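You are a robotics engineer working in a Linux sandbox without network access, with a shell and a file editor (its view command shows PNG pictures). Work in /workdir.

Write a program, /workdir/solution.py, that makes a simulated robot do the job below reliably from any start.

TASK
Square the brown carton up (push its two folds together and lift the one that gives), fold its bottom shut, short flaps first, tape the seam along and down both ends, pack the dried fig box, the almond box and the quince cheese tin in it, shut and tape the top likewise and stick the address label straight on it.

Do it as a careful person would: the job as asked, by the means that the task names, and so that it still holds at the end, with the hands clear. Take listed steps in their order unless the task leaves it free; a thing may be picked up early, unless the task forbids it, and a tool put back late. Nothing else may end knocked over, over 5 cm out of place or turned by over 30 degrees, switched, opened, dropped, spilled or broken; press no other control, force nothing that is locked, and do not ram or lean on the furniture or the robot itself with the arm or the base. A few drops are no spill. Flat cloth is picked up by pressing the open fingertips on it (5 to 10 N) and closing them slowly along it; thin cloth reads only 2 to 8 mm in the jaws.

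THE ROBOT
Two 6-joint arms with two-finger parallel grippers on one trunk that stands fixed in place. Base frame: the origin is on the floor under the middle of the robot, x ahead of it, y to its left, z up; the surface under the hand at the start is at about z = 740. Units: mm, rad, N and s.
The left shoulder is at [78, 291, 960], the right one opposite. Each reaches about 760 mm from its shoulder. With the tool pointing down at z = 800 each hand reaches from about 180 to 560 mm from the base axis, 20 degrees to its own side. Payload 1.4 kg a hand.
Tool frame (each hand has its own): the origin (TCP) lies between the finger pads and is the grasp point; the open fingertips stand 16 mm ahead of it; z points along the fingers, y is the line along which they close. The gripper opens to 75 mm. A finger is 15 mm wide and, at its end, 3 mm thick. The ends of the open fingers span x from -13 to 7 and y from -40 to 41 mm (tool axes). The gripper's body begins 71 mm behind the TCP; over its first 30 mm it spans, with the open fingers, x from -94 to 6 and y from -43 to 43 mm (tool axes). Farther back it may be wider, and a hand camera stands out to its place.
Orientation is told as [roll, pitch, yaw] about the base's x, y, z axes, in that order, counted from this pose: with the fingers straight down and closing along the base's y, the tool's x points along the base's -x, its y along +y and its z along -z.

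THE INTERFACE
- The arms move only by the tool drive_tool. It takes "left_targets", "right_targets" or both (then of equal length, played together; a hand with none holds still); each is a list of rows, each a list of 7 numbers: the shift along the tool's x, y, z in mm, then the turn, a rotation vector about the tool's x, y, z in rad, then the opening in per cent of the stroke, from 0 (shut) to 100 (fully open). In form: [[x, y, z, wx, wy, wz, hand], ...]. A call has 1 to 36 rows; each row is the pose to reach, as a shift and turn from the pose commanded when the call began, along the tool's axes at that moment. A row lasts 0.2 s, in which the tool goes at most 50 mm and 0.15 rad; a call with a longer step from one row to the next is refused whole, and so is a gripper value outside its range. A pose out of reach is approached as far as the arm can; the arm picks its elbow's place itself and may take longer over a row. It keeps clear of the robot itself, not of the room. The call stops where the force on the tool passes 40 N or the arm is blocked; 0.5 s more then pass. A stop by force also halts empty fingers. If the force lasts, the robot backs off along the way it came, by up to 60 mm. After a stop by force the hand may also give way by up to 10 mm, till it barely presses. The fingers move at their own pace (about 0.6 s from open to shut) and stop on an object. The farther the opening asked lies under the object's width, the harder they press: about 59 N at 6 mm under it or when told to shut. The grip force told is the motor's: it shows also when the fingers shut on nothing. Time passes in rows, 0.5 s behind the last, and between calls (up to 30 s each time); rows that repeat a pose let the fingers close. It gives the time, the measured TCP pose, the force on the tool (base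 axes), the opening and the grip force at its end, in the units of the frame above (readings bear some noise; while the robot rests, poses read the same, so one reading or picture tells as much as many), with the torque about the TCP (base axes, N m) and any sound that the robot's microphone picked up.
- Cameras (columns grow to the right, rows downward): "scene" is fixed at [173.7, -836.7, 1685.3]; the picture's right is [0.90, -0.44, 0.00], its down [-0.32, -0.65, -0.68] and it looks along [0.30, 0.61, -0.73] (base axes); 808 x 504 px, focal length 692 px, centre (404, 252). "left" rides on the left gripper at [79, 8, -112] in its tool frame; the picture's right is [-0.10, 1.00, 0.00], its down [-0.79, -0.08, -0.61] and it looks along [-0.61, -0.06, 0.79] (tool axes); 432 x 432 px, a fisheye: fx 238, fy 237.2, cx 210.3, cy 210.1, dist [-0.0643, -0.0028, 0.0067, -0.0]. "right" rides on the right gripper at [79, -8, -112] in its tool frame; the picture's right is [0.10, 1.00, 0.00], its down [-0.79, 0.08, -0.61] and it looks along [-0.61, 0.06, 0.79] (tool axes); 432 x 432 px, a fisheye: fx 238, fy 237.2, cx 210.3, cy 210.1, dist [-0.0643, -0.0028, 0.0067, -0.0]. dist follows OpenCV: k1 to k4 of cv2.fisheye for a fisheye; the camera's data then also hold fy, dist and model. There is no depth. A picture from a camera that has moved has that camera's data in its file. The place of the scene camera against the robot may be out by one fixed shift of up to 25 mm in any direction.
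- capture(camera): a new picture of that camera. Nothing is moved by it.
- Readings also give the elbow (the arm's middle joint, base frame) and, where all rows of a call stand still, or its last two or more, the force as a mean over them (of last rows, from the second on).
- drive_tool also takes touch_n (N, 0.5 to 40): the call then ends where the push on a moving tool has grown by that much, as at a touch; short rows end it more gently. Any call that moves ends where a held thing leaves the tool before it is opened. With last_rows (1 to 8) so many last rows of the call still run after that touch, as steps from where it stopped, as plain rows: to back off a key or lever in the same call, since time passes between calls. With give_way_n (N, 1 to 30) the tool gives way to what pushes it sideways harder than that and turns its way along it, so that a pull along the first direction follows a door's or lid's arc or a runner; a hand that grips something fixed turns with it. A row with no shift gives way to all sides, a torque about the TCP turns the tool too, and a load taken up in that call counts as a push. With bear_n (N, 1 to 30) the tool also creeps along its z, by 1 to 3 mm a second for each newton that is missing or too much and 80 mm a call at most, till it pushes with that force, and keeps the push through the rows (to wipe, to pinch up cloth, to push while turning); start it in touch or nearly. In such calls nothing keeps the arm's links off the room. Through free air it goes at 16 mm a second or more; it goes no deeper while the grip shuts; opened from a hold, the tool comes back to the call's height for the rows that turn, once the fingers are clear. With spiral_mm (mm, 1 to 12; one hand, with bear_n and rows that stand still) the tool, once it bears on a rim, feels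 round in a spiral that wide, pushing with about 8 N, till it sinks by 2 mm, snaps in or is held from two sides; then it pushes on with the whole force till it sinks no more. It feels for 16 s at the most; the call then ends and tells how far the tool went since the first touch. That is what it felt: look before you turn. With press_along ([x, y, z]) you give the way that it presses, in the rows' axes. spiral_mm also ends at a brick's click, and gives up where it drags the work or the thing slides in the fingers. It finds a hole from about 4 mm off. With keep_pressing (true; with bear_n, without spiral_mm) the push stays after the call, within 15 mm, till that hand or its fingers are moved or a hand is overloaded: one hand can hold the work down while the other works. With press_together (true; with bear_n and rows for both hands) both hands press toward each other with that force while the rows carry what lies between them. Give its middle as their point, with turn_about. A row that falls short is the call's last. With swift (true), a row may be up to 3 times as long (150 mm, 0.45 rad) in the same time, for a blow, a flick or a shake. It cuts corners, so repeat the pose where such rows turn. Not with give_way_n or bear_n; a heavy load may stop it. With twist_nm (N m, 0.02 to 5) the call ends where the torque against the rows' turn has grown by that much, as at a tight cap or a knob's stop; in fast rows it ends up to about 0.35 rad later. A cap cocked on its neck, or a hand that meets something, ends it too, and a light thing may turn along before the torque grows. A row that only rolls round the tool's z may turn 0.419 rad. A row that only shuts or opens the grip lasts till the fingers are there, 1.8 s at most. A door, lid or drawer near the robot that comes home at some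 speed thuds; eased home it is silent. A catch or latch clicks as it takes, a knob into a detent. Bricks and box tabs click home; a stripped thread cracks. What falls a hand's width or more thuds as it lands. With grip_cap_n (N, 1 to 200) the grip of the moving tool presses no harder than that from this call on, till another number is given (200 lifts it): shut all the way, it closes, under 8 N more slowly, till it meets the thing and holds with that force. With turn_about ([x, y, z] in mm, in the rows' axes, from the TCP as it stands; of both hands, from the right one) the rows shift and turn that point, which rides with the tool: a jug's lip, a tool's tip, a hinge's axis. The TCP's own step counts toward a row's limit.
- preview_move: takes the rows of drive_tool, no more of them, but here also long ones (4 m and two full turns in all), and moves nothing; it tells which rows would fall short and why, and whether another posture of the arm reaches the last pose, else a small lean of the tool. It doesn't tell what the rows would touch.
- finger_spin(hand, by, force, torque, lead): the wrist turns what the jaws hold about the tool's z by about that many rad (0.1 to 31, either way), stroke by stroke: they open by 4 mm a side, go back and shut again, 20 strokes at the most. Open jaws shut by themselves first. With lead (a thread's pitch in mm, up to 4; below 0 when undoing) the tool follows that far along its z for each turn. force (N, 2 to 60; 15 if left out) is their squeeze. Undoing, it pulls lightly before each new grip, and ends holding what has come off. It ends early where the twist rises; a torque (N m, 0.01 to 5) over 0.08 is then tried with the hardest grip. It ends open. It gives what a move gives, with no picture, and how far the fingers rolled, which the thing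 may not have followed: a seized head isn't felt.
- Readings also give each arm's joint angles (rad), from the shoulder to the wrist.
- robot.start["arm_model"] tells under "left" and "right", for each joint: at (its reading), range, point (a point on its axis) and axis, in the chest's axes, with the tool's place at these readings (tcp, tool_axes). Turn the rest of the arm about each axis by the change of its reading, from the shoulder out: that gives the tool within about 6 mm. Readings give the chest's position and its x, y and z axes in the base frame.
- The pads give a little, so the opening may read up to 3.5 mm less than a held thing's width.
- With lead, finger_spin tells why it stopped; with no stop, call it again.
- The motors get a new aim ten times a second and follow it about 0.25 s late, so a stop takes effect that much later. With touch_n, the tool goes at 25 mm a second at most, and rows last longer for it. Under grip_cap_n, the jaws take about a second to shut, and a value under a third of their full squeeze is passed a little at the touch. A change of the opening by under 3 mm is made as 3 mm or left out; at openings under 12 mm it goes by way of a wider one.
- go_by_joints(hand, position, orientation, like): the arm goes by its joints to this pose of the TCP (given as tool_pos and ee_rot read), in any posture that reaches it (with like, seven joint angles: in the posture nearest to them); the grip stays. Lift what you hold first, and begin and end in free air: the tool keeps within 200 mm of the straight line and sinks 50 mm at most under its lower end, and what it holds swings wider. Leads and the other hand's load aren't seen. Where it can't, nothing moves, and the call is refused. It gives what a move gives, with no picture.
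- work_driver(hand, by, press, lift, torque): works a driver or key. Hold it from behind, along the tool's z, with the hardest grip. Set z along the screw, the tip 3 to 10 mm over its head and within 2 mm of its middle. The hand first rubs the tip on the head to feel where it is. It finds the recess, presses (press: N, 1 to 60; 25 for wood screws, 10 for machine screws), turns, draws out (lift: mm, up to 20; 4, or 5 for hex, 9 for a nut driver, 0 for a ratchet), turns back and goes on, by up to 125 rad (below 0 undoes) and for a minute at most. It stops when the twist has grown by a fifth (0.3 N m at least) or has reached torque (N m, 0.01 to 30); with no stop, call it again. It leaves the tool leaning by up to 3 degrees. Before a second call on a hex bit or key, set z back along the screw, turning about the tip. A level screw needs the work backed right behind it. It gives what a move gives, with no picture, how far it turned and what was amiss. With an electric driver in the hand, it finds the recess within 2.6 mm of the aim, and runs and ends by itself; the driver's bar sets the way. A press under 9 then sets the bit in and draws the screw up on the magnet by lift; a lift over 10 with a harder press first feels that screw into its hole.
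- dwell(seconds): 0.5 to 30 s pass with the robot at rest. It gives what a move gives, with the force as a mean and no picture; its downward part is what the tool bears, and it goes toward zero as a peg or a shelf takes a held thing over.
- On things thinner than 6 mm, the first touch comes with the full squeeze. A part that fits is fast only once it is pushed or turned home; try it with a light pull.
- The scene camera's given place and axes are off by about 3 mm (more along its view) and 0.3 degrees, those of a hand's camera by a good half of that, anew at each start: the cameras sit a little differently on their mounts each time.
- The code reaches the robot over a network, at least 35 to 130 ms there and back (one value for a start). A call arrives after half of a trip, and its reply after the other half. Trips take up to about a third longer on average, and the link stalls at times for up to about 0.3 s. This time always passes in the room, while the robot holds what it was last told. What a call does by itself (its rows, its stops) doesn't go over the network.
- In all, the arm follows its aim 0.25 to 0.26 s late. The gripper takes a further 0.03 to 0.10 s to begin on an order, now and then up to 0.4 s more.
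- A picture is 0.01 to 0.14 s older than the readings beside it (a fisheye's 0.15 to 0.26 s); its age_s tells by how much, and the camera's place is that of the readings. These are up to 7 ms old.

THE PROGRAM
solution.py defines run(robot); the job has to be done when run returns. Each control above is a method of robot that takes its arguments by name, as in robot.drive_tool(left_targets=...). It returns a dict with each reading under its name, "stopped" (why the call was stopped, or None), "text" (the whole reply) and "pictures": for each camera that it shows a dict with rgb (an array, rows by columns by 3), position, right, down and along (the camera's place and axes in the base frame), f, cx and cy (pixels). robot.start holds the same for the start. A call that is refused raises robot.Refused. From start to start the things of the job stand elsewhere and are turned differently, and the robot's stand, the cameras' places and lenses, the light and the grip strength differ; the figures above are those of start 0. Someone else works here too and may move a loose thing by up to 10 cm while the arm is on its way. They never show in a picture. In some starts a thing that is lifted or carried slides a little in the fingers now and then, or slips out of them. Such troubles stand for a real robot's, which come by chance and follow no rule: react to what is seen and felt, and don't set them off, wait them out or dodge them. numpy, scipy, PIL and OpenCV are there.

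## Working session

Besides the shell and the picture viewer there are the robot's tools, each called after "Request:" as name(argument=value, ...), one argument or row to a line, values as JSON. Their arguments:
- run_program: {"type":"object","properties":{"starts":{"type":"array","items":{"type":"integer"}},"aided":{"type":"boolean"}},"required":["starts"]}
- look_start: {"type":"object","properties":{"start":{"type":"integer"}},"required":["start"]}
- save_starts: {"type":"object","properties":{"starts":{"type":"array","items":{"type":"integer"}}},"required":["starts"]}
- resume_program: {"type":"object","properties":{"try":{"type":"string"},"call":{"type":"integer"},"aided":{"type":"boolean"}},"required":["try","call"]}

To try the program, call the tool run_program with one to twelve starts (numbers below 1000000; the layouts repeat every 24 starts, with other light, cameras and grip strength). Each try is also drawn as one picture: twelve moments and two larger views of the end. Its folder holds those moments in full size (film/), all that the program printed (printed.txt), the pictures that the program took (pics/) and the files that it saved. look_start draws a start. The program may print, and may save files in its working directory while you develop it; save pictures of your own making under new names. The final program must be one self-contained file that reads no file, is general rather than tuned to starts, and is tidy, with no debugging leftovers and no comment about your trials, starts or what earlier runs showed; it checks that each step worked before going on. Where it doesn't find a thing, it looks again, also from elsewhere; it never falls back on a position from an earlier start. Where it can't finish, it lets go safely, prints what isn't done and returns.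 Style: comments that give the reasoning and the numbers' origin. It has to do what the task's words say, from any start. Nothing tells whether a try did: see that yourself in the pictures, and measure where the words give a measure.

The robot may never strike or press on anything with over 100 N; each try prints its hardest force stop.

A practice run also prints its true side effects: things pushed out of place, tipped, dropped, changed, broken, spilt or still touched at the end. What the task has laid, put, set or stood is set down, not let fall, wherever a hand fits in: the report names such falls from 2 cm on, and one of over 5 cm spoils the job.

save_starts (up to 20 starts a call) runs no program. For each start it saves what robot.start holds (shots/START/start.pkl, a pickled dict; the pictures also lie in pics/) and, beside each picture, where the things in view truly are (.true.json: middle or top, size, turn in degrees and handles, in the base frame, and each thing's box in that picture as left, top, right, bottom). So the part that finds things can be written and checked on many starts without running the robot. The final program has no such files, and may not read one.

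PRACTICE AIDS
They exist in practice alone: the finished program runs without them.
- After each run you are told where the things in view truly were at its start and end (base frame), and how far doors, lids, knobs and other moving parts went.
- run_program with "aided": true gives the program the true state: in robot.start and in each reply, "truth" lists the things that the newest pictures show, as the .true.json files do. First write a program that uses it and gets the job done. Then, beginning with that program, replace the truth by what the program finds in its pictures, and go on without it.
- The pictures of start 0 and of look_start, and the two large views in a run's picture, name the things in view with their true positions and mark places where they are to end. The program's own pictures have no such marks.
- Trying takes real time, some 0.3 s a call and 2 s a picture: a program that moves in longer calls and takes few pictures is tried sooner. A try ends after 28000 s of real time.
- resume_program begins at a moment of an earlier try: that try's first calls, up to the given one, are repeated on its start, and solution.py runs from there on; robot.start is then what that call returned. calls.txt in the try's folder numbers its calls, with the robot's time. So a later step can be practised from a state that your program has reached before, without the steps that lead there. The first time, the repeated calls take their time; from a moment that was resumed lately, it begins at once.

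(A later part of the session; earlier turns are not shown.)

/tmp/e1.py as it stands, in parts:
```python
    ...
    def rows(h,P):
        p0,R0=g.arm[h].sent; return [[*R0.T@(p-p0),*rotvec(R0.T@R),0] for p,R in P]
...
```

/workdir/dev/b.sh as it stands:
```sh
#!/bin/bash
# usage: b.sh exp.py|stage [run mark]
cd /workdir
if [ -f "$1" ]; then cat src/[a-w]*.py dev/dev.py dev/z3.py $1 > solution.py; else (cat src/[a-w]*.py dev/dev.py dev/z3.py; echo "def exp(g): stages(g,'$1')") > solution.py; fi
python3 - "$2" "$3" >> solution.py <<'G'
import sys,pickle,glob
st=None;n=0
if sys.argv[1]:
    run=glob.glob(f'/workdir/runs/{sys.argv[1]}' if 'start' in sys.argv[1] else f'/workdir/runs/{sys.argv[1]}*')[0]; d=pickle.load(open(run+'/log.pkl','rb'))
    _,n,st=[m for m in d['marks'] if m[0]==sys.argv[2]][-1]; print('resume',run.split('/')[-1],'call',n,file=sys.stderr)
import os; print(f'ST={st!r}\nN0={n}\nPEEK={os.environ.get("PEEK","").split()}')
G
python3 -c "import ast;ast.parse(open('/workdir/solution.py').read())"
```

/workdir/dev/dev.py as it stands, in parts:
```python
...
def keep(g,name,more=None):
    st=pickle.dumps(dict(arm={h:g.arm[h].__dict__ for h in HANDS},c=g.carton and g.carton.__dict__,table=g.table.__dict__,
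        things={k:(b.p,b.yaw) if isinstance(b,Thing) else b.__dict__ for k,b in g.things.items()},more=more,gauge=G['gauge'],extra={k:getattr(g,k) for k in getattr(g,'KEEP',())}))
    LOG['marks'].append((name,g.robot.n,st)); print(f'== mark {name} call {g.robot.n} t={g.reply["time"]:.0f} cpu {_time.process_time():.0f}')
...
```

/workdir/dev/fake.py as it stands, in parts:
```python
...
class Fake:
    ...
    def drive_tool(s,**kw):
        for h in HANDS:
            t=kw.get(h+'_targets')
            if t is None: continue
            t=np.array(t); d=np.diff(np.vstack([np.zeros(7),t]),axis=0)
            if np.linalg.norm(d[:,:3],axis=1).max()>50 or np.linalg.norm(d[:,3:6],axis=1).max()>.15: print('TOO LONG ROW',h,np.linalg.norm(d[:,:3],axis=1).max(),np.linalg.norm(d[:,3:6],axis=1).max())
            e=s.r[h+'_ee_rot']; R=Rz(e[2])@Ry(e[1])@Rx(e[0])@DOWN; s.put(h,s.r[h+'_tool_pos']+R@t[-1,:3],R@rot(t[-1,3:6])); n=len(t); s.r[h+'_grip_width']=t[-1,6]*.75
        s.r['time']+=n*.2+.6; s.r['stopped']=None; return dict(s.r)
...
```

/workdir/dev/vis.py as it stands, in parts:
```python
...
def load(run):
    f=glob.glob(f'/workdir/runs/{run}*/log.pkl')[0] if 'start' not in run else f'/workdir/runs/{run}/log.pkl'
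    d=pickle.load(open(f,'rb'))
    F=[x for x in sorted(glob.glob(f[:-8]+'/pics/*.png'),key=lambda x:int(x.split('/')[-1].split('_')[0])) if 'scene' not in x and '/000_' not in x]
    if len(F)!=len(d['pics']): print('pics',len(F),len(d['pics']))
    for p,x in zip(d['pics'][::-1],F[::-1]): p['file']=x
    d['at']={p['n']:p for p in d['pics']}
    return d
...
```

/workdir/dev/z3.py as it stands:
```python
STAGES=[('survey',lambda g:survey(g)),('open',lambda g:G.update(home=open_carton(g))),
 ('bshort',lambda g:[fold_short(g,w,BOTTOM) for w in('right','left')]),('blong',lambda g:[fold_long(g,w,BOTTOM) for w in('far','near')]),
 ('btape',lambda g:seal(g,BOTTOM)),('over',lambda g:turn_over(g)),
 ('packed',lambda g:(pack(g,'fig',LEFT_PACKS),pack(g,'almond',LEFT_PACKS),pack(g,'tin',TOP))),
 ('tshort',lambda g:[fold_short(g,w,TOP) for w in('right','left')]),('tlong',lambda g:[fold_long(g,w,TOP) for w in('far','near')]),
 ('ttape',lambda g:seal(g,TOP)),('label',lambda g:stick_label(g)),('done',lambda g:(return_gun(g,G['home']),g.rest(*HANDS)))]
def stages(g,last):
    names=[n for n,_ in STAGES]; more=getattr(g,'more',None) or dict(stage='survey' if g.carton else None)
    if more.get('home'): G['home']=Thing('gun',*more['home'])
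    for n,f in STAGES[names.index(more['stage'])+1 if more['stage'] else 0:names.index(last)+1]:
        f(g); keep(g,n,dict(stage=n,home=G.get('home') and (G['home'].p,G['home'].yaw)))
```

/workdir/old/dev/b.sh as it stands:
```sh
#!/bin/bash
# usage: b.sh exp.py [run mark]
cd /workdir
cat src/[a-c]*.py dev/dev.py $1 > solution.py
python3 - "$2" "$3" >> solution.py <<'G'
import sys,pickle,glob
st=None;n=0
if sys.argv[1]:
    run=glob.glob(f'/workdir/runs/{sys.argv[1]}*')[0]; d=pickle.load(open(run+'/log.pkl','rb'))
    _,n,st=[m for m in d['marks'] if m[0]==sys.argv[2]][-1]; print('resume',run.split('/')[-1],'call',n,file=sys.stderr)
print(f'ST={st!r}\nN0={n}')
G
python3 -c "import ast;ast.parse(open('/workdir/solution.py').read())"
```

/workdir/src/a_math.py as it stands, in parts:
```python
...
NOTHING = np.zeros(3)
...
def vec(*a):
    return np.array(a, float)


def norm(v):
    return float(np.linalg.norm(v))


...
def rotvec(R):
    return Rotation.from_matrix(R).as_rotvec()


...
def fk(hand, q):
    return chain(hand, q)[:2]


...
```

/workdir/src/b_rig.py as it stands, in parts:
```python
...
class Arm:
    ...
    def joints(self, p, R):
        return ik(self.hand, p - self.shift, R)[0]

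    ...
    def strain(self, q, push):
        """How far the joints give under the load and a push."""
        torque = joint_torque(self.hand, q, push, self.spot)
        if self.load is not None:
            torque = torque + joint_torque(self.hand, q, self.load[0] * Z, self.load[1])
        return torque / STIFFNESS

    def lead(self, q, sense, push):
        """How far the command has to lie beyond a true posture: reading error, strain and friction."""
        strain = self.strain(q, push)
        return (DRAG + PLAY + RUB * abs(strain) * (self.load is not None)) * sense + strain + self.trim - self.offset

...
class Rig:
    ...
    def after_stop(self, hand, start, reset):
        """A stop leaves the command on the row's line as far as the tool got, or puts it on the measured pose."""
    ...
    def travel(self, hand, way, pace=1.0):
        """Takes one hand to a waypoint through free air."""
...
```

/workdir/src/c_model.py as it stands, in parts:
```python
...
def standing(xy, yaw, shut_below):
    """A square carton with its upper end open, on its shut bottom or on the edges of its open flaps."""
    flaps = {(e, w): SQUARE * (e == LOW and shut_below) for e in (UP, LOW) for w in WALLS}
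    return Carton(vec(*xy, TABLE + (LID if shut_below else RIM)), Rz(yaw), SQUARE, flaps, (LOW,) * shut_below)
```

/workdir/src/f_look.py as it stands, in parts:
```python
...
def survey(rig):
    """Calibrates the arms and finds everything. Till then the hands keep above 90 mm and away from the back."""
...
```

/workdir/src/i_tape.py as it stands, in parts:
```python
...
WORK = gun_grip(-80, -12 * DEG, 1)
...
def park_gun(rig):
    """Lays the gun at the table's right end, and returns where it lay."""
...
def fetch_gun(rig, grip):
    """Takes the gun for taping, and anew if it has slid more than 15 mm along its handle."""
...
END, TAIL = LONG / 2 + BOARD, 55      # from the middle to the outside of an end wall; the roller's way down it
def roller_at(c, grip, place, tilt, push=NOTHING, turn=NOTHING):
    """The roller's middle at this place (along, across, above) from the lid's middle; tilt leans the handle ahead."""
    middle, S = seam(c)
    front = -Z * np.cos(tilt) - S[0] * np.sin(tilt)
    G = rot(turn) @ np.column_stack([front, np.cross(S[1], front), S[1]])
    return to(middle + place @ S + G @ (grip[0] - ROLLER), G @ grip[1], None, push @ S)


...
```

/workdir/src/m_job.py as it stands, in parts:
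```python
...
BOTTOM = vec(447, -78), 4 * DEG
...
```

```bash
cd /workdir && cat dev/dev.py && cat dev/L
```

```text
# ================= dev only
import pickle, contextlib, time as _time
CAL6={'left': {'off': [0.003, 0.01336, -0.00106, 0.05125, 0.0129, -0.01617], 'base': [13.87, 1.57, 0.2], 'eye': [-0.78425, 0.1867, -1.87198, -0.00441, -0.00619, 0.00025]}, 'right': {'off': [0.01306, 0.00241, -0.00057, -0.0752, 0.02708, 0.02859], 'base': [-16.36, -1.68, 5.19], 'eye': [-0.72112, 0.49226, 0.93442, -0.00329, -0.0062, 0.00042]}}
KNOWN={'arm_model','stopped','text','time','chest position','chest axes','pictures','truth','taken','stops so far'}
LOG=dict(log=[],pics=[],marks=[])
def things(t):
    if isinstance(t,dict): t=t.get('things',t)
    return {x['name']:x for x in t or []}
OCREASE={'front':55.5,'back':55.5,'left':52.,'right':52.}; OWALLS=('front','left','back','right'); OEND={'bottom':-1,'top':1}
class OldCarton:
    """Frame: x from the bottom to the top, y along the front wall toward the left wall, z from front to back.

    The origin is where the middle will be once it is square, fixed to the front wall.
    """

    def __init__(self, p, R, skew=np.pi / 2, flaps=None):
        self.p, self.R, self.skew = p, R, skew
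        self.flaps = dict(flaps or {(e, w): 0.0 for e in OEND for w in OWALLS})

    def copy(self, **change):
        twin = OldCarton(self.p, self.R, self.skew, self.flaps)
        twin.__dict__.update(change)
        return twin

    def place(self, x, y, z):
        return self.p + self.R @ vec(x, y, z)

    def wall(self, name):
        """Middle, direction along it, outward normal and length of a wall, in the base frame."""
        rise = vec(0, -np.cos(self.skew), np.sin(self.skew))
        a, b = vec(0, LONG / 2, -SHORT / 2), vec(0, -LONG / 2, -SHORT / 2)
        start, end = {'front': (b, a), 'left': (a, a + rise * SHORT), 'back': (a + rise * SHORT, b + rise * SHORT),
                      'right': (b + rise * SHORT, b)}[name]
        along = unit(end - start)
        out = np.cross(along, X)
        return self.p + self.R @ ((start + end + out * BOARD) / 2), self.R @ along, self.R @ out, norm(end - start)

    def hinge(self, end, name):
        """Middle of a flap's crease, the flap's direction when open, and the wall's outward normal."""
        middle, _, out, _ = self.wall(name)
        up = self.R[:, 0] * OEND[end]
        return middle + up * OCREASE[name], up, out

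    def on_flap(self, end, name, angle, radius, lift=0.0):
        """A point at this radius from the crease, `lift` off the flap's outer face, with the flap at this angle."""
        crease, up, out = self.hinge(end, name)
        c, s = np.cos(angle), np.sin(angle)
        return crease + (up * c - out * s) * radius + (out * c + up * s) * (lift + BOARD / 2)

    def panels(self):
        """The twelve boards as boxes: first axis away from the carton's middle, second along the wall."""
        boxes = {}
        for name in OWALLS:
            middle, along, out, length = self.wall(name)
            boxes[name] = Box(middle, np.column_stack([self.R[:, 0], along, out]), (2 * OCREASE[name], length, BOARD))
            for end in OEND:
                crease, up, _ = self.hinge(end, name)
                c, s = np.cos(self.flaps[end, name]), np.sin(self.flaps[end, name])
                R = np.column_stack([up * c - out * s, along, out * c + up * s])
                boxes[end, name] = Box(crease + R[:, 0] * FLAP / 2, R, (FLAP, length - 6, BOARD))
        return boxes

    def boxes(self):
        return list(self.panels().values())

def old_carton(T):
    c=OldCarton(np.zeros(3),np.eye(3)); c.known=set()
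    for w in ('right','left','back'):
        t=T.get(f'brown carton {w} wall')
        if t: c.skew=(180-t['now'] if w=='back' else t['now'])*DEG
    A=[];B=[]
    for e in OEND:
        for w in OWALLS:
            t=T.get(f'brown carton {w} {e} flap')
            if t:
                c.known.add((e,w)); c.flaps[e,w]=t['now']*DEG; A+=[c.hinge(e,w)[0],c.panels()[e,w].centre]; B+=[t['pivot'],t['centre']]
    for w in OWALLS[1:]:
        t=T.get(f'brown carton {w} wall')
        if t: A.append(c.wall(w)[0]); B.append(t['centre'])
    if len(A)<4: return None
    A=np.array(A);B=np.array(B,float); r,_=Rotation.align_vectors(B-B.mean(0),A-A.mean(0)); c.R=r.as_matrix(); c.p=B.mean(0)-c.R@A.mean(0)
    return c
def true_carton(T,like=None):
    "new-frame carton; labelled as near to `like` as can be"
    o=old_carton(T or {})
    if o is None: return None
    L=like.R if like else (np.eye(3) if abs(o.R[2,0])>.7 else Ry(-np.pi/2))
    Rs=[np.column_stack([np.cross(o.R[:,1]*sy,o.R[:,0]*sz),o.R[:,1]*sy,o.R[:,0]*sz]) for sy in(1,-1) for sz in(1,-1)]
    R=max(Rs,key=lambda R:np.trace(L.T@R)); f,b=o.wall('front')[0],o.wall('back')[0]; d=R.T@(b-f); d*=np.sign(d[0])
    c=Carton((f+b)/2,R,np.arctan2(d[0]-BOARD,-d[1]),like.flaps if like else None); c.known=set()
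    for w in WALLS:
        ow=min(OWALLS,key=lambda k:norm(o.wall(k)[0]-c.wall(w)[0]))
        for e in (UP,LOW):
            oe='top' if (o.R[:,0]@R[:,2])*e>0 else 'bottom'
            if (oe,ow) in o.known: c.flaps[e,w]=o.flaps[oe,ow]; c.known.add((e,w))
    known=c.known; del c.known; true_carton.known=known
    return c
def tell(c,known=None,low=True):
    if c is None: return '-'
    f=lambda e:' '.join(f"{w[0]}{c.flaps[e,w]/DEG:.0f}" if known is None or (e,w) in known else w[0]+'?' for w in WALLS)
    tilt=np.arccos(np.clip(c.R[2,2],-1,1))/DEG
    return f"c={np.round(c.p).astype(int)} yaw {c.yaw/DEG:.1f} skew {c.skew/DEG:.0f}"+(f" tilt {tilt:.0f}" if tilt>1.5 else '')+f" UP {f(UP)}"+(f" LOW {f(LOW)}" if low else '')
def brief(t,like=None):
    c=true_carton(things(t),like); return tell(c,true_carton.known if c else None)
NAMES={'fig':'dried fig box','almond':'almond box','tin':'quince cheese tin','label':'address label','gun':'red tape gun','leaflet':'leaflet'}
def gun_truth(T):
    t=T['red tape gun']; R=Rz(t['yaw']*DEG); return vec(*t['centre'])+R@vec(36.5,10.5,0),R
def truepose(T,n):
    t=T.get(NAMES[n])
    if not t: return None
    if n=='gun': p,R=gun_truth(T); return p,heading(R[:,0])
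    a=t['yaw']*DEG+(SQUARE if n in('label','leaflet') else 0); p=vec(*t['centre'])
    if n=='leaflet': p=p-level(a)*96.5; p[2]=741
    return p,a
class Spy:
    """wraps the robot: logs every call"""
    def __init__(s,robot): s.robot=robot; s.start=robot.start; s.Refused=robot.Refused; s.n=0; s.truth={}; s.t=0
    def __getattr__(s,name):
        def call(**kw):
            r=getattr(s.robot,name)(**kw); s.n+=1; s.t=r.get('time',s.t)
            LOG['log'].append(dict(name=name,n=s.n,r={k:v for k,v in r.items() if k not in('pictures','truth','text')},kw={k:v for k,v in kw.items() if 'targets' not in k}))
            for k in r:
                if (k not in KNOWN and not k.startswith(('left','right','stopped'))) or 'short' in k or 'out of reach' in k:
                    if r[k] not in('rip','rip, rip'): print(f'   >> #{s.n} t={s.t:.0f}',k,':',str(r[k])[:160])
            if r.get('stopped'): print(f'   STOP #{s.n}',r['stopped'][:110])
            if name=='capture': s.truth=things(r.get('truth'))
            return r
        return call
G=dict(gauge=np.zeros(3),depth=0,rig=None,quiet=False)
def show(g,h,tag=''):
    p,R=g.at(h); a=g.arm[h]; c,Q=a.aim; s=a.spot
    print(f"   {tag:8s} {h[0]} spot {np.round(p+R@s)} err {np.round(p+R@s-c-Q@s,1)} {np.round(rotvec(R@Q.T)/DEG,1)} w {g.opening(h)}")
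def keep(g,name,more=None):
    st=pickle.dumps(dict(arm={h:g.arm[h].__dict__ for h in HANDS},c=g.carton and g.carton.__dict__,table=g.table.__dict__,
        things={k:(b.p,b.yaw) if isinstance(b,Thing) else b.__dict__ for k,b in g.things.items()},more=more,gauge=G['gauge'],extra={k:getattr(g,k) for k in getattr(g,'KEEP',())}))
    LOG['marks'].append((name,g.robot.n,st)); print(f'== mark {name} call {g.robot.n} t={g.reply["time"]:.0f} cpu {_time.process_time():.0f}')
def _box(d): return Box(d['centre'],d['R'],d['half']*2)
def restore(robot,st):
    if not st: G['rig']=Rig(robot); return G['rig']
    g=Rig.__new__(Rig); g.touched=set(); g.robot,g.reply,g.rng,g.arm=robot,robot.start,np.random.default_rng(0),{h:Arm(h) for h in HANDS}
    for h in HANDS: g.arm[h].__dict__.update(st['arm'][h])
    g.carton=Carton(**st['c']); g.table=_box(st['table']); g.more=st['more']; G['gauge']=st['gauge']; g.__dict__.update(st['extra'])
    g.things={k:_box(v) if isinstance(v,dict) else Thing(k,*v) for k,v in st['things'].items()}; G['rig']=g
    return g
def _fmt(a):
    if isinstance(a,Thing): return f'{a.name}@{np.round(a.p[:2]).astype(int)}{a.yaw/DEG:.0f}'
    if isinstance(a,Carton): return f'carton@{np.round(a.p[:2]).astype(int)}'
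    if isinstance(a,(list,tuple)): return '('+' '.join(map(_fmt,a))+')' if len(a)<7 else '..'
    if isinstance(a,np.ndarray): return str(np.round(a).astype(int)) if a.ndim==1 else 'R'
    if isinstance(a,float): return f'{a/DEG:.0f}d' if abs(a)<3.3 else f'{a:.0f}'
    return str(a) if isinstance(a,(str,int,np.integer)) else '.'
def hooks():
    N=globals()
    def patch(name,make): N[name]=make(N[name])
    def traced(f):
        def w(g,*a,**k):
            print(f"{'  '*G['depth']}{f.__name__} {' '.join(map(_fmt,a))} t={g.robot.t:.0f} #{g.robot.n}"); G['depth']+=1
            try: return f(g,*a,**k)
            finally: G['depth']-=1
        return w
    for n in TRACED:
        if n in N: patch(n,traced)
    def _snap(f):
        def w(g,h,*a):
            p=f(g,h,*a); A=g.arm[h]
            LOG['pics'].append(dict(n=g.robot.n,cam=h,data={k:v for k,v in p.data.items() if k!='rgb'},arm=pickle.loads(pickle.dumps(A.__dict__)),reading=p.reading,free=np.packbits(p.free),
                truth=list(g.robot.truth.values()),prior=g.carton and dict(g.carton.__dict__),at={k:g.at(k) for k in HANDS},things={k:(b.p,b.yaw) for k,b in g.things.items() if isinstance(b,Thing)})); return p
        return w
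    def _in(f):
        def w(p,c,*a):
            fit=f(p,c,*a); g=G['rig']; t=true_carton(g.robot.truth,fit.carton if fit else c); kn=true_carton.known if t else None
            txt=f'     [#{g.robot.n} {p.hand[0]}] '+(f'{tell(fit.carton,None,False)} m{fit.matched:.0f} s{fit.share:.2f}' if fit else 'NO FIT')
            if t and fit:
                k=fit.carton; txt+=f" | err {np.round(k.p-t.p-G['gauge']).astype(int)} {np.round(rotvec(k.R@t.R.T)/DEG,1)} sk{(k.skew-t.skew)/DEG:.0f} "+' '.join(f'{(k.flaps[UP,w]-t.flaps[UP,w])/DEG:.0f}' if (UP,w) in kn else '?' for w in WALLS)
            elif t: txt+=' | true '+tell(t,kn)
            print(txt); return fit
        return w
    def _look(f):
        def w(g,h):
            T=set(g.touched)-{"lid"}; k=f(g,h); t=true_carton(g.robot.truth,k)
            if T and t: print('      =>',' '.join(f"{x} {k.flaps[UP,x]/DEG:.0f} (true {t.flaps[UP,x]/DEG:.0f})" for x in T))
            return k
        return w
    def _locate(f):
        def w(P,n,*a):
            r=f(P,n,*a); g=G['rig']; t=truepose(g.robot.truth,n)
            if len(P)==1 or not r: print(f'     [#{g.robot.n}]',_fmt(r) if r else n+' NONE',*(['err',np.round(r.p-t[0]-G['gauge'],1),round(wrap(r.yaw-t[1],np.pi)/DEG*(n!='tin'),1)] if r and t else []))
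            return r
        return w
    def _survey(f):
        def w(g):
            f(g); T={}
            for p in LOG['pics']: T.update(things(p['truth']))
            t=true_carton(T,g.carton)
            if t: G['gauge']=(g.carton.p-t.p)*vec(1,1,0)
            print('   gauge',np.round(G['gauge']),'carton',_fmt(g.carton),round(g.carton.yaw/DEG),'table x>%.0f y %.0f..%.0f'%(g.table.centre[0]-g.table.half[0],g.table.centre[1]-g.table.half[1],g.table.centre[1]+g.table.half[1]),' '.join(map(_fmt,g.things.values())))
        return w
    def _choose(f):
        def w(g,h,*a,**k):
            r=f(g,h,*a,**k)
            if r[0]<.95 or not G['quiet']: print(f"{'  '*G['depth']} choose {h[0]} {r[0]:.2f} {_fmt(r[1])}")
            return r
        return w
    def _recover(f):
        def w(g):
            import sys; print('  !!RETRY',str(sys.exc_info()[1])[:120]); f(g)
        return w
    if not DRY: patch('snap',_snap); patch('carton_in',_in); patch('carton_near',_in); patch('locate',_locate); patch('look',_look); patch('survey',_survey)
    def _go(f):
        def w(g,*a,**k):
            import sys
            f(g,*a,**k); fr=sys._getframe(1)
            while fr.f_code.co_name in('move','shift','roll','grip_flap','leave_flap','w'): fr=fr.f_back
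            if fr.f_code.co_name in PEEK and not DRY:
                g.robot.capture(camera='scene'); t=true_carton(g.robot.truth,g.carton); s=''
                for h in HANDS:
                    if k.get(h) is not None:
                        s+=f' {h[0]} miss {np.round(g.miss(h),1)} {np.round(rotvec(g.at(h)[1]@g.arm[h].aim[1].T)/DEG).astype(int)} w{g.opening(h):.0f}'
                        if t: s+=f" rel {np.round(Rz(-t.yaw)@(g.point(h,g.arm[h].spot)-G['gauge']-t.p),1)}"
                print(f'      .{fr.f_lineno} #{g.robot.n}',tell(t,true_carton.known if t else None,False),'|'+s)
        return w
    Rig.go=_go(Rig.go)
    def _play(f):
        def w(g,rows):
            import sys
            f(g,rows); fr=sys._getframe(1); who=[]
            while fr and len(who)<5: who.append(fr.f_code.co_name); fr=fr.f_back
            for h in rows:
                a=g.arm[h]; LOG.setdefault('plays',[]).append(dict(n=g.robot.n,h=h,who=who,sent=ik(h,*a.sent)[0],read=ik(h,*g.read(h))[0],sense=a.sense.copy(),trim=a.trim.copy(),push=a.push.copy(),load=a.load,miss=g.miss(h),width=a.width))
        return w
    Rig.play=_play(Rig.play)
    patch('recover',_recover); Rig.choose=_choose(Rig.choose)
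TRACED='survey park_gun set_aside take put drag taped square stand_up shift_open crease overbend bend_long hold_shut hold_beside tape lay_tape tumble pack stick_label return_gun search'.split()
DRY=False
def run(robot):
    np.set_printoptions(suppress=True,precision=2,linewidth=200); cv2.setNumThreads(1)
    spy=Spy(robot); spy.n=N0; hooks()
    with open('log.txt','w') as f, contextlib.redirect_stdout(f):
        try: exp(restore(spy,pickle.loads(ST) if ST else None))
        except Exception:
            import traceback; print(''.join(traceback.format_exc().splitlines(True)[-7:]))
        finally: print(f'END t={spy.t:.0f} calls {spy.n} cpu {_time.process_time():.0f}'); pickle.dump(LOG,open('log.pkl','wb'))
#!/bin/bash
# L run [from-pattern] : compact log
f=/workdir/runs/$1/log.txt
awk -v p="${2:-survey}" '$0~p{s=1} s' $f | grep -vE '^ *choose . (1.00|-125|-333)|^shift_open' | sed -E 's/ tilt 90//; s/ +/ /g; s/ LOW.*//; s/\[ /[/g' | cut -c1-${3:-150}
```

```bash
cd /workdir && cat dev/lag.py && dev/L 071_start4 '^tape' 170 | head -60
```

```text
exec(open('/workdir/dev/vis.py').read())
np.set_printoptions(precision=3,suppress=True,linewidth=200)
run=sys.argv[1]; d=pickle.load(open(f'runs/{run}/log.pkl','rb')); L={e['n']:e for e in d['log']}; s=''
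for p in d['plays']:
    if p['h']=='right' and p['load'] is not None and p['load'][0]>3:
        r=L[p['n']]['r']; lag=fk('right',p['sent'])[0]-vec(*r['right_tool_pos']); F=vec(*r['right_wrist_force']); ex=norm(lag)-25-4*norm(F)
        if len(sys.argv)>2 and int(sys.argv[2])<=p['n']<=int(sys.argv[3]): print(p['n'],p['who'][1:3],'lag',np.round(lag),'F',F,'ex',round(ex),p['sent']-p['read'],'trim',p['trim'][1:4],'miss',np.round(p['miss']))
        elif norm(lag)>25: s+=f" {p['n']}:{ex:.0f}"
print(run,s)
for e in d['log']:
    if e['r'].get('stopped') and 'block' in e['r']['stopped']: print(e['n'],e['r']['right_tool_pos'],e['r']['right_wrist_force'])
tape ([447 -78] 4d) t=705 #288
 choose r 0.34 (([-80 -28 -6] R))
 shift_open ([447 -78] 4d) 10 t=705 #288
 [#294 l] c=[445 -76 870] yaw 0.3 skew 89 UP n47 l96 f40 r95 m151 s0.59 | err [3 -6 -2] [-0.2 0.4 -0.5] sk0 0 -1 1 2
 [#304 l] NO FIT | true c=[457 -75 871] yaw 6.6 skew 87 UP n46 l96 f40 r94
 [#309 l] c=[442 -81 872] yaw 6.3 skew 87 UP n46 l97 f41 r97 m210 s0.89 | err [5 0 1] [-0.3 0.8 -0.2] sk-0 -0 1 2 3
 take right gun ([-80 -28 -6] R) t=750 #309
 [#315] gun@[422 -584]34 err [-3.3 -3.7 -1. ] -0.6
 STOP #320 stopped in row 12 (right hand): the arm was blocked; the commanded pose is now the measured one
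 !!RETRY stopped in row 12 (right hand): the arm was blocked; the commanded pose is now the measured one
 [#323 l] NO FIT | true c=[457 -75 871] yaw 6.6 skew 87 UP n46 l96 f40 r94
 [#328 l] c=[442 -81 872] yaw 6.5 skew 87 UP n45 l97 f42 r98 m198 s0.89 | err [5 0 1] [-0.2 0.9 -0. ] sk-1 -1 1 2 5
 hold_shut t=797 #330
 [#333 l] c=[439 -85 871] yaw 6.2 skew 87 UP n47 l96 f41 r97 m133 s0.59 | err [2 -5 0] [-0.2 0.4 -0.4] sk-1 0 -0 1 4
 lay_tape t=811 #339
 >> #344 t=820 heard : rip, snap
 STOP #344 stopped in row 6 (right hand): the arm was blocked; the commanded pose is now the measured one
 !!RETRY stopped in row 6 (right hand): the arm was blocked; the commanded pose is now the measured one
 [#350 l] NO FIT | true c=[462 -81 871] yaw 4.4 skew 88 UP n53 l96 f53 r93
 [#350 l] c=[448 -90 872] yaw 4.3 skew 87 UP n53 l96 f55 r97 m153 s0.67 | err [6 -4 0] [0. 0.5 -0.1] sk-1 -0 0 2 3
 File "solution.py", line 2593, in w
 if T and t: print(' =>',' '.join(f"{x} {k.flaps[UP,x]/DEG:.0f} (true {t.flaps[UP,x]/DEG:.0f})" for x in T))
 ~~~~~~~~^^^^^^^^^^^^^^^^^^^^^^^^^^^^^^^^^^^^^^^^^^^^^^^^^^^^^^^^^^^^^^^^^^^^^^^^^^
 File "solution.py", line 2593, in <genexpr>
 if T and t: print(' =>',' '.join(f"{x} {k.flaps[UP,x]/DEG:.0f} (true {t.flaps[UP,x]/DEG:.0f})" for x in T))
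 ~~~~~~~^^^^^^
KeyError: (1, 'lid')

END t=834 calls 350 cpu 37
```

```bash
cd /workdir && cat src/j_turn.py src/k_pack.py src/l_label.py
```

```text
# ---------------------------------------------------------------- turning the carton over

def tumble(rig):
    """Tips the carton a quarter turn away from the robot, pinched between the fingertips on its short walls.

    The pinched spot lies on the line from the lower far edge through the centre of gravity, so that the carton hangs
    by it with this edge down. The edge slides while the carton is raised and lowered, and sticks while it goes over
    the top; the hands roll along with it.
    """
    force, rise, fall = 5.5, -10 * DEG, 26 * DEG

    def pinched():
        """The spot, and its distance and angle from that edge. The shut flaps put the weight 11 mm off the middle."""
        c = rig.carton
        forward, corners = level(c.yaw), np.vstack([box.corners() for box in c.boxes()])
        edge = c.p + forward * ((corners - c.p) @ forward).max() + Z * (TABLE - c.p[2])
        arm = 1.42 * (c.place(0, 0, -11) - edge)
        return edge + arm, norm(arm), np.arctan2(arm @ forward, arm[2])

    def state(y, turned):
        """The middle between the fingertips and the carton's yaw when it has turned this far."""
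        (centre, radius, first), start = pinched(), rig.carton.yaw
        share = min(turned / (rise - first), 1)
        swing = radius * (np.sin(np.clip(first + turned, rise, fall)) - np.sin(rise))
        p = centre + (vec(400, y, 0) - centre) * share + X * swing
        return vec(p[0], p[1], TABLE + radius * np.cos(first + turned)), start * (1 - share)

    def way(hand, how, turned, off=0.0, push=0.0, bear=0.0):
        y, lean, roll = how
        p, turn = state(y, turned)
        out = level(turn + np.pi / 2) * SIDE[hand]
        # The tips only grip on an upright face while the fingers point less than 17 degrees downward.
        R = axes(level(turn) * np.sin(lean) - out * np.cos(lean) - Z * 0.17, -Z) @ Rz(SIDE[hand] * (roll - turned))
        return tip_at(p + out * (END + 2 + off), R, TIP_END, 0, Z * bear - out * push)

    def best(hand, y):
        rig.arm[hand].spot = TIP_END
        options = [(lean / 200 + abs(roll - 45) / 400, (y, lean * DEG, roll * DEG))
                   for lean, roll in product(range(0, 46, 5), range(0, 91, 15))]
        plan = lambda o: [way(hand, o, a, 0, force) for a in angles[::2]] + [way(hand, o, a, 30) for a in angles[::12]]
        return rig.choose(hand, options, plan, list(rig.things.values()), 0, room=15, other=False)

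    # It goes over the top straight ahead of the robot, or as much to the right as keeps the left hand off the feeder.
    angles = np.linspace(0, SQUARE, 13)
    y = max((-15, -40, -65), key=lambda y: min(best(hand, y)[0] for hand in HANDS) + y / 500)
    how = {hand: best(hand, y)[1][0] for hand in HANDS}
    both = lambda angles, *a: {h: [way(h, how[h], angle, *a) for angle in angles] for h in HANDS}
    for hand in HANDS:
        rig.come(hand, way(hand, how[hand], 0, 30))
    confirm(rig, 'right')
    rig.go(**both([0], 8), speed=10)
    rig.go(**both([0], -2), speed=3)
    rig.go(**both([0], -3, force), hold=1)
    for part, bear in zip(np.split(angles[1:], 4), (1.0, 0.3, 0.0, 0.5)):
        rig.go(**both(part, -3, force, bear), speed=9, turn=0.07, hold=1)
    rig.go(**both([SQUARE], -3, force, -0.5), hold=1)
    rig.go(**both([SQUARE], 0))
    rig.go(**both([SQUARE], 30), speed=8, hold=1)
    c, turn = rig.carton, Ry(SQUARE) @ Rz(-rig.carton.yaw)
    rig.carton = c.but(p=state(y, SQUARE)[0] + turn @ (c.p - pinched()[0]), R=turn @ c.R)
    look(rig, 'right')


@persistent
def turn_over(rig):
    """Stands the carton on its taped end."""
    for _ in range(4):
        if rig.carton.R[2, 2] > -0.7:
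            tumble(rig)
    c = rig.carton
    if c.R[2, 2] > -0.7:
        raise GiveUp('the carton does not turn over')
    rig.carton = standing(c.p[:2], c.yaw, True).but(skew=np.pi - c.skew)


# ---------------------------------------------------------------- the goods

# Where each is set down: across and along the carton, and the hand's tilt, which keeps it off the far wall. The tin
# stays 50 mm from the end, under the short flap's sweep. The near ones cannot be tilted, for the wrist's motor.
PLACES = {'fig': (37, -18, 20 * DEG), 'almond': (-20, -46, -DEG), 'tin': (-20, 29, -DEG)}
# Hand and camera are 203 mm long and only fit in, with 9 mm to spare, when leaning and this far off the middle.
PITCH, OFF_MIDDLE = 18 * DEG, 31


def packing_grip(name):
    return grip_on(GOODS[name], PITCH, 0 if name == 'tin' else OFF_MIDDLE + PLACES[name][1] * SIDE[OWNER[name]])


@persistent
def pack(rig, name, place):
    """Sets one of the goods on the carton's floor, with the carton at this place."""
    hand, size, (across, along, tilt) = OWNER[name], GOODS[name], PLACES[name]
    arm, grip = rig.arm[hand], packing_grip(name)

    def way(height, gap=None):
        c = rig.carton
        # Above the rim, where the arm is at its longest, the hand leans toward the robot.
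        R = c.R @ Ry(-np.interp(height, [45, 130], [tilt, 8 * DEG])) @ Rz(-SIDE[hand] * SQUARE)
        low = size[1] / 2 * abs(np.sin(tilt)) + size[2] / 2 * np.cos(tilt)
        p = c.place(np.interp(height, [45, 130], [across, 5]), along, 2 * BOARD - LID + low + height)
        return to(p + R @ arm.grip[0], R @ arm.grip[1], gap)

    if not stands_at(rig.carton, place, 20):
        put_back(rig, hand)
        shift_open(rig, place)
    if not arm.holding:
        set_aside(rig, name, rig.carton.boxes())
        rig.things[name], = rig.choose(hand, [(0, t) for t in both_ends(rig.things[name])], lambda t: down_to(t, grip),
                                       rig.room([name]), OPEN, other=False)[1]
        take(rig, hand, name, grip)
    rig.come(hand, way(200))
    measure_grip(rig, hand)
    confirm(rig, hand)
    rig.move(hand, way(175), way(130), way(85), speed=12)
    rig.move(hand, way(45), speed=8, hold=1)
    rig.settle(hand)
    rig.check_grip(hand, name)
    rig.move(hand, way(4), speed=7, hold=1)
    way_out = [way(45), way(130), way(175)]
    arm.empty()
    rig.move(hand, to(gap=size[1] + 7), hold=3)
    del rig.things[name]
    rig.move(hand, *way_out, speed=12, hold=1)
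    look(rig, hand)


# ---------------------------------------------------------------- the label

LABEL_PINCH = vec(-40, 0, 0)      # in its frame: 17 mm into the 23 mm that stand out over the feeder


def on_label(pose, dip, swing, camera, back=0.0, above=0.0, gap=None):
    """The fingers lie over and under the label's near end; pose is its middle and the way to its far end."""
    z = Rz(pose[1] + swing) @ vec(np.cos(dip), 0, -np.sin(dip))
    return tip_at(pose[0] + Rz(pose[1]) @ LABEL_PINCH - level(pose[1] + swing) * back + Z * above,
                  axes(z, camera * np.cross(Z, z)), TIP, gap)


@persistent
def stick_label(rig):
    """Puts the label on the far flap, as the leaflet shows, with its long side along the seam."""
    def goal():
        middle, (along, across, _) = seam(rig.carton)
        return middle - across * 31, heading(-along)

    look(rig, 'right')
    rig.rest('right')
    view(rig, 'left', rig.things['label'].p, vec(-0.4, 0, 1), 200)
    label = find(rig, 'left', 'label')
    pose = label.p, label.yaw
    options = [(abs(dip - 15) / 100 + abs(swing) / 100, dip * DEG, swing * DEG, camera)
               for dip, swing, camera in product(range(5, 41, 5), range(-30, 31, 10), (1, -1))]
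    lay = lambda height, *o: on_label(goal(), 14 * DEG, *o, np.sqrt(97 ** 2 - min(height, 45) ** 2) - 97, height)
    plan = lambda dip, *o: [on_label(pose, dip, *o, 45), on_label(pose, dip, *o), on_label(pose, dip, *o, 30, 50),
                            lay(70, *o), lay(25, *o)]
    dip, *how = rig.choose('left', options, plan, rig.room(['label']), 30)[1]
    rig.arm['left'].spot = TIP
    rig.come('left', on_label(pose, dip, *how, 45, 0, 30))
    rig.move('left', on_label(pose, dip, *how), speed=8, hold=1)
    rig.move('left', to(gap=0), hold=4)
    rig.move('left', on_label(pose, dip, *how, 5, 20), speed=5, hold=1)
    rig.move('left', on_label(pose, dip, *how, 30, 50), on_label(pose, dip, *how, 50, 100), speed=8, hold=1)
    rig.arm['left'].held = np.array([(0, 0, z, 40) for z in (40, 85)])
    rig.come('left', lay(80, *how))
    view(rig, 'right', goal()[0] + Z * 40, Z - 0.7 * seam(rig.carton)[1][0], 240)
    confirm(rig, 'right')
    rig.move('left', *[lay(height, *how) for height in (50, 38, 26, 14)], speed=6, hold=1)
    rig.arm['left'].held = None
    middle, along = goal()[0], seam(rig.carton)[1][0]

    def dab(at, height, gap=None, down=0.0):
        return tip_at(middle + along * at + Z * height, axes(-Z + 0.45 * along, along), TIP, gap, -down * Z)

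    rig.arm['right'].spot = TIP
    rig.come('right', dab(-35, 30, 45))
    rig.move('right', dab(-35, 0), dab(-35, -2, down=8), speed=6, hold=1)
    rig.move('left', to(gap=10), hold=3)
    rig.move('left', on_label(goal(), 14 * DEG, *how, 25, 17), on_label(goal(), 14 * DEG, *how, 60, 30), speed=6, hold=1)
    rig.rest('left')
    at = -35
    for new in (-50, -15, 5, 25, 48):
        rig.move('right', dab(at, 0), dab(at, 12), dab(new, 12), dab(new, 0), dab(new, -2, down=8), speed=6, hold=1)
        at = new
    rig.move('right', dab(at, 0), dab(at, 40), speed=10)
    view(rig, 'right', middle, vec(-0.3, -0.6, 1), 220)
```

```bash
cd /workdir && python3 dev/lag.py 071_start4 316 345 | cut -c1-220; python3 - <<'E'
import pickle
d=pickle.load(open('/workdir/runs/071_start4/log.pkl','rb'))
for e in d['log']:
    if e['n'] in (319,320,343,344): print(e['n'],e['name'],{k:v for k,v in e['r'].items() if k.startswith('right') or k=='time'})
E
grep -n "^320\|^344\| 320\| 344" runs/071_start4/calls.txt | cut -c1-300
```

```text
318 ['w', 'move'] lag [11. -3. 27.] F [ 0.1 -0.3 -6. ] ex -19 [ 0.003 -0.045 -0.019  0.011 -0.031 -0.001] trim [ 0.001  0.001 -0.001] miss [ 2. -0. -4.]
330 ['tape', 'tries'] lag [-3.  1. 48.] F [  0.8  -0.9 -10.3] ex -19 [ 0.002 -0.03  -0.035 -0.084 -0.004 -0.012] trim [0. 0. 0.] miss [-4.  2. -4.]
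337 ['come', 'tape'] lag [-4. -1. 48.] F [ 0.8  0.3 -6.1] ex -2 [ 0.    -0.03  -0.028 -0.096 -0.    -0.01 ] trim [0. 0. 0.] miss [-3. -0. -4.]
338 ['w', 'move'] lag [-5. -1. 41.] F [ 3.   0.5 -4.1] ex -4 [-0.001 -0.029 -0.023 -0.081 -0.002 -0.008] trim [ 0.001  0.006 -0.028] miss [ 4. -0.  6.]
340 ['w', 'move'] lag [-5. -0. 41.] F [ 6.2  0.1 -6.5] ex -19 [ 0.001 -0.028 -0.021 -0.085 -0.002 -0.01 ] trim [ 0.001  0.006 -0.028] miss [4. 0. 6.]
341 ['w', 'move'] lag [-4.  0. 46.] F [ 2.  -0.9 -7.2] ex -9 [ 0.004 -0.025 -0.027 -0.099  0.002 -0.011] trim [ 0.001  0.006 -0.028] miss [-0. -1.  1.]
342 ['w', 'move'] lag [-9. 24. 52.] F [ 4.7 -2.6 -8. ] ex -6 [ 0.033 -0.032 -0.038 -0.087 -0.052  0.086] trim [ 0.001  0.006 -0.028] miss [1. 5. 1.]
343 ['w', 'move'] lag [-11.  23.  56.] F [ 1.2 -5.9 -8.3] ex -5 [ 0.032 -0.027 -0.042 -0.103 -0.051  0.092] trim [ 0.001  0.006 -0.028] miss [2. 5. 5.]
071_start4  54:-29
320 [470.3, -272.1, 1060.1] [-0.4, 0.1, -1.3]
344 [456.2, -223.5, 1105.1] [-0.3, -0.5, -2.2]
319 drive_tool {'time': 773.3, 'right_tool_pos': [543.6, -441.1, 970.2], 'right_ee_rot': [0.927, -0.704, -1.419], 'right_wrist_force': [3.1, -3.0, -5.9], 'right_moment': [-0.17, -0.21, -0.05], 'right_grip_width': 21.7, 'right_grasp_force': 59.6, 'right_joint angles': [-0.36, 0.222, 0.0, 2.035, -0.209, 1.518, 0.728], 'right_elbow': [133.1, -327.1, 1218.1], "right joints allow a turn about the tool's z of": [1.222, -2.793]}
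320 drive_tool {'time': 776.8, 'right_tool_pos': [470.3, -272.1, 1060.1], 'right_ee_rot': [2.695, -1.448, -2.539], 'right_wrist_force': [-0.4, 0.1, -1.3], 'right_moment': [0.07, -0.17, -0.01], 'right_grip_width': 21.7, 'right_grasp_force': 60.5, 'right_joint angles': [-0.002, -0.234, 0.0, 2.632, -0.939, 1.417, 0.07], 'right_elbow': [18.9, -300.1, 1216.9], "right joints allow a turn about the tool's z of": [1.92, -2.094]}
343 drive_tool {'time': 817.9, 'right_tool_pos': [454.8, -220.2, 1119.9], 'right_ee_rot': [2.873, -1.339, -2.778], 'right_wrist_force': [1.2, -5.9, -8.3], 'right_moment': [-0.71, -0.25, 0.05], 'right_grip_width': 21.7, 'right_grasp_force': 59.7, 'right_joint angles': [0.271, -0.358, 0.0, 2.567, -0.866, 1.749, 0.021], 'right_elbow': [-10.1, -319.0, 1207.0], "right joints allow a turn about the tool's z of": [1.745, -2.094]}
344 drive_tool {'time': 820.2, 'right_tool_pos': [456.2, -223.5, 1105.1], 'right_ee_rot': [2.865, -1.456, -2.798], 'right_wrist_force': [-0.3, -0.5, -2.2], 'right_moment': [0.03, -0.07, -0.07], 'right_grip_width': 21.7, 'right_grasp_force': 60.1, 'right_joint angles': [0.276, -0.374, 0.0, 2.522, -0.691, 1.78, 0.009], 'right_elbow': [-13.1, -321.2, 1206.0], "right joints allow a turn about the tool's z of": [1.92, -1.92]}
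320:320 776.8 s drive_tool
344:344 820.2 s drive_tool
```

```bash
cd /workdir; sed -n 1,150p src/g_start.py
```

```text
# ---------------------------------------------------------------- making room

# The carton is worked on in the middle, where both hands reach; nothing loose stays here.
WORK_ZONE = Box((480, -75, TABLE), np.eye(3), (400, 490, 400))


def outline(boxes):
    return np.vstack([box_shape([box])[0][::3] for box in boxes])


def crowding(points, boxes, room):
    """0 if the points keep this far off all boxes, 1 if they touch one, and more if they lie in it."""
    return max(0.0, 1 - min(box.distance(points).min() for box in boxes) / room)


def overhang(rig, points, margin):
    return max(0.0, 1 + rig.table.distance(points).max() / margin)


def grip_on(size, pitch, off, tilt=0.0):
    """The hand's pose in the frame of a box or tin: across its width, with the tips 16 mm below its top."""
    R = Rx(tilt) @ axes(vec(np.sin(pitch), 0, -np.cos(pitch)), X)
    return vec(off, 0, size[2] / 2 - 16) - R @ TIP, R


def on_thing(thing, grip, above=0.0, gap=None):
    return to(thing.p + thing.R @ grip[0] + Z * above, thing.R @ grip[1], gap)


def down_to(thing, grip):
    return [on_thing(thing, grip, 70), on_thing(thing, grip)]


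def carry(rig, hand, name, grip):
    """Tells the arm what it holds: its width, its weight, and balls that cover it."""
    arm, inside = rig.arm[hand], lambda p: (p - grip[0]) @ grip[1]
    if name == 'gun':
        balls, arm.width, arm.load, arm.spot = GUN_BALLS, HANDLE_WIDTH, (4.3, inside(vec(0, -15, 0))), inside(ROLLER)
    else:
        x, y, r = GOODS[name] / 2
        balls = np.array([(a, b, 0, r + 2) for a in np.linspace(r - x, x - r, 4) for b in (r - y, y - r)])
        arm.width, arm.load = 2 * y, (1.5, inside(NOTHING))
    arm.holding, arm.grip, arm.held = name, grip, np.c_[inside(balls[:, :3]), balls[:, 3]]


def measure_grip(rig, hand):
    """Sees how the held thing lies in the hand now: between flat jaws it can slide two ways and pivot."""
    arm = rig.arm[hand]
    name, (place, turn) = arm.holding, arm.grip
    rig.check_grip(hand, name)
    colour, shape = ('brown', ROLL) if name == 'gun' else (KINDS[name].colour, KINDS[name].shape)
    picture = snap(rig, hand, True)
    p, R = arm.pose(picture.reading + arm.offset)

    def seen(x):
        own = R @ rot(vec(0, x[3], 0)) @ turn.T
        return placed(shape, p + R @ x[:3] - own @ place, own)

    fits = [refine(picture, colour, seen, (slide, 0, 0, 0), (6, 1.5, 3, 0.08), 12) for slide in (0, -12, 12, -24, 24)]
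    fit = max(fits, key=lambda fit: fit.score)
    if fit.share > 0.7 and fit.matched > 15:
        turn = turn @ rot(vec(0, -fit.x[3], 0))
        carry(rig, hand, name, (place - turn @ fit.x[:3], turn))
    return fit


def opening_for(name):
    return 50 if name == 'gun' else OPEN


def take(rig, hand, name, grip):
    """Lifts a thing off the table. The card boxes and the tin get half the grip that the gun needs."""
    rig.rest(OTHER[hand])
    rig.come(hand, on_thing(rig.things[name], grip, 70, opening_for(name)))
    thing = find(rig, hand, name)
    rig.move(hand, on_thing(thing, grip, 45), on_thing(thing, grip), speed=12, hold=1)
    rig.grip(hand, 0, 200 if name == 'gun' else 30)
    carry(rig, hand, name, grip)
    try:
        rig.check_grip(hand, name)
    except Retry:
        rig.arm[hand].empty()
        rig.grip(hand, opening_for(name))
        rig.move(hand, on_thing(thing, grip, 70), speed=12)
        raise
    rig.move(hand, on_thing(thing, grip, 40), speed=10, hold=1)
    rig.check_grip(hand, name)


def put(rig, hand, thing):
    """Sets the held thing down where `thing` says. The arm takes off its weight before the fingers open."""
    rig.come(hand, on_thing(thing, rig.arm[hand].grip, 40))
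    measure_grip(rig, hand)
    grip = rig.arm[hand].grip
    rig.move(hand, on_thing(thing, grip, 25), on_thing(thing, grip, 1), speed=7)
    rig.arm[hand].empty()
    rig.move(hand, to(), hold=1)
    rig.grip(hand, opening_for(thing.name))
    rig.things[thing.name] = thing
    rig.move(hand, on_thing(thing, grip, 70), speed=20)


def put_back(rig, hand):
    """Empties a hand that trouble has left holding something."""
    if rig.arm[hand].holding:
        put(rig, hand, rig.things[rig.arm[hand].holding])


def both_ends(thing):
    """A box looks the same from both ends, a tin from all sides."""
    return [thing.at(thing.p, thing.yaw + turn * DEG) for turn in range(0, 360, 20 if thing.name == 'tin' else 180)]


@persistent
def set_aside(rig, name, keep_out):
    """Moves one of the goods, unless it lies outside these boxes and so that the hand can take it for packing."""
    hand, size, packing = OWNER[name], GOODS[name], packing_grip(name)
    put_back(rig, hand)
    others, now = rig.room([name]), rig.things[name]
    fixed = [box for key, box in rig.things.items() if key != name]

    def cost(thing):
        points = outline([thing])
        return crowding(points, keep_out, 20) + crowding(points, fixed, 45) / 2 + overhang(rig, points, 15)

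    if cost(now) < 0.3 and rig.choose(hand, [(0, t) for t in both_ends(now)], lambda t: down_to(t, packing), others, OPEN,
                                      other=False)[0] > 0.7:
        return
    options = [(abs(pitch) / 150 + abs(off) / 200 + abs(tilt) / 40, thing, grip_on(size, pitch * DEG, off, tilt * DEG))
               for thing, pitch, off, tilt in product(both_ends(now), (0, -15, 15, -30), (0, -20, 20), (0, -10, 10))
               if name != 'tin' or not (off or tilt)]
    rig.things[name], grip = rig.choose(hand, options, down_to, others, OPEN, other=False)[1]
    options = []
    for x, y, turn in product(range(290, 541, 25), range(210, 621, 25), (-60, -30, 0, 30, 60)):
        p = vec(x, y * SIDE[hand], KINDS[name].height)
        thing = now.at(p, heading(mount(hand) - p) + turn * DEG)
        options.append((cost(thing) + norm(p - now.p) / 3000 + abs(turn) / 1000, thing))
    place, = rig.choose(hand, options, lambda t: down_to(t, packing) + down_to(t, grip), others, OPEN, other=False)[1]
    take(rig, hand, name, grip)
    put(rig, hand, place)


# ---------------------------------------------------------------- squaring the carton up

def flat_room(c):
    """The room that squaring takes: the carton flat, and with its left wall rising and leaning over."""
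    return [box for skew in (FLAT, SQUARE, 135 * DEG) for box in c.raised(skew).boxes()]
```

```bash
cd /workdir && cat > dev/z4.py <<'E'
def exp(g):
    survey(g); park_gun(g); fetch_gun(g,WORK); keep(g,'gun',dict(stage='survey'))
    a=g.arm['right']; c=standing(BOTTOM[0]+vec(50,0),BOTTOM[1],False)
    way=roller_at(c,a.grip,vec(-END-40,0,20),0)
    modes=[{}, dict(give_way_n=30), dict(touch_n=40), dict(twist_nm=5), dict(swift=True), dict(tail='grip'), dict(tail='hold'), dict(grip_cap_n=200), {}]
    for m in modes:
        m=dict(m); tail=m.pop('tail',None)
        for _ in range(3):
            try: g.travel('right',way); break
            except Retry as e: print('travel',e)
        q=a.joints(*a.aim); st=a.strain(q,NOTHING); rows=[]
        p0,R0=a.sent
        for k in (0.5,1,1,1):
            sense=-np.sign(st)*np.array((2,2,2,-3,-2,-2))*k
            p,R=fk('right',q+a.lead(q,sense,NOTHING)); rows.append([*R0.T@(p-p0),*rotvec(R0.T@R),0])
        if tail=='grip': rows.append(rows[-1][:6]+[6])
        if tail=='hold': rows+=rows[-1:]*8
        r=g.reply=g.robot.drive_tool(right_targets=rows,**m); a.sent=(p,R); a.sense=np.clip(sense,-1,1)
        lag=p-vec(*r['right_tool_pos']); F=vec(*r['right_wrist_force'])
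        print(m,tail,'lag',np.round(lag),F,'ex',round(norm(lag)-25-4*norm(F)),'t',r['time'],r['stopped'],'|',r['text'][:200].replace('\n',' / ') if m.get('give_way_n') else '')
        if r['stopped']: g.after_stop('right',(p0,R0),'measured one' in r['stopped'])
        a.unsure=True
E
dev/b.sh dev/z4.py
```

```text
(no output)
```

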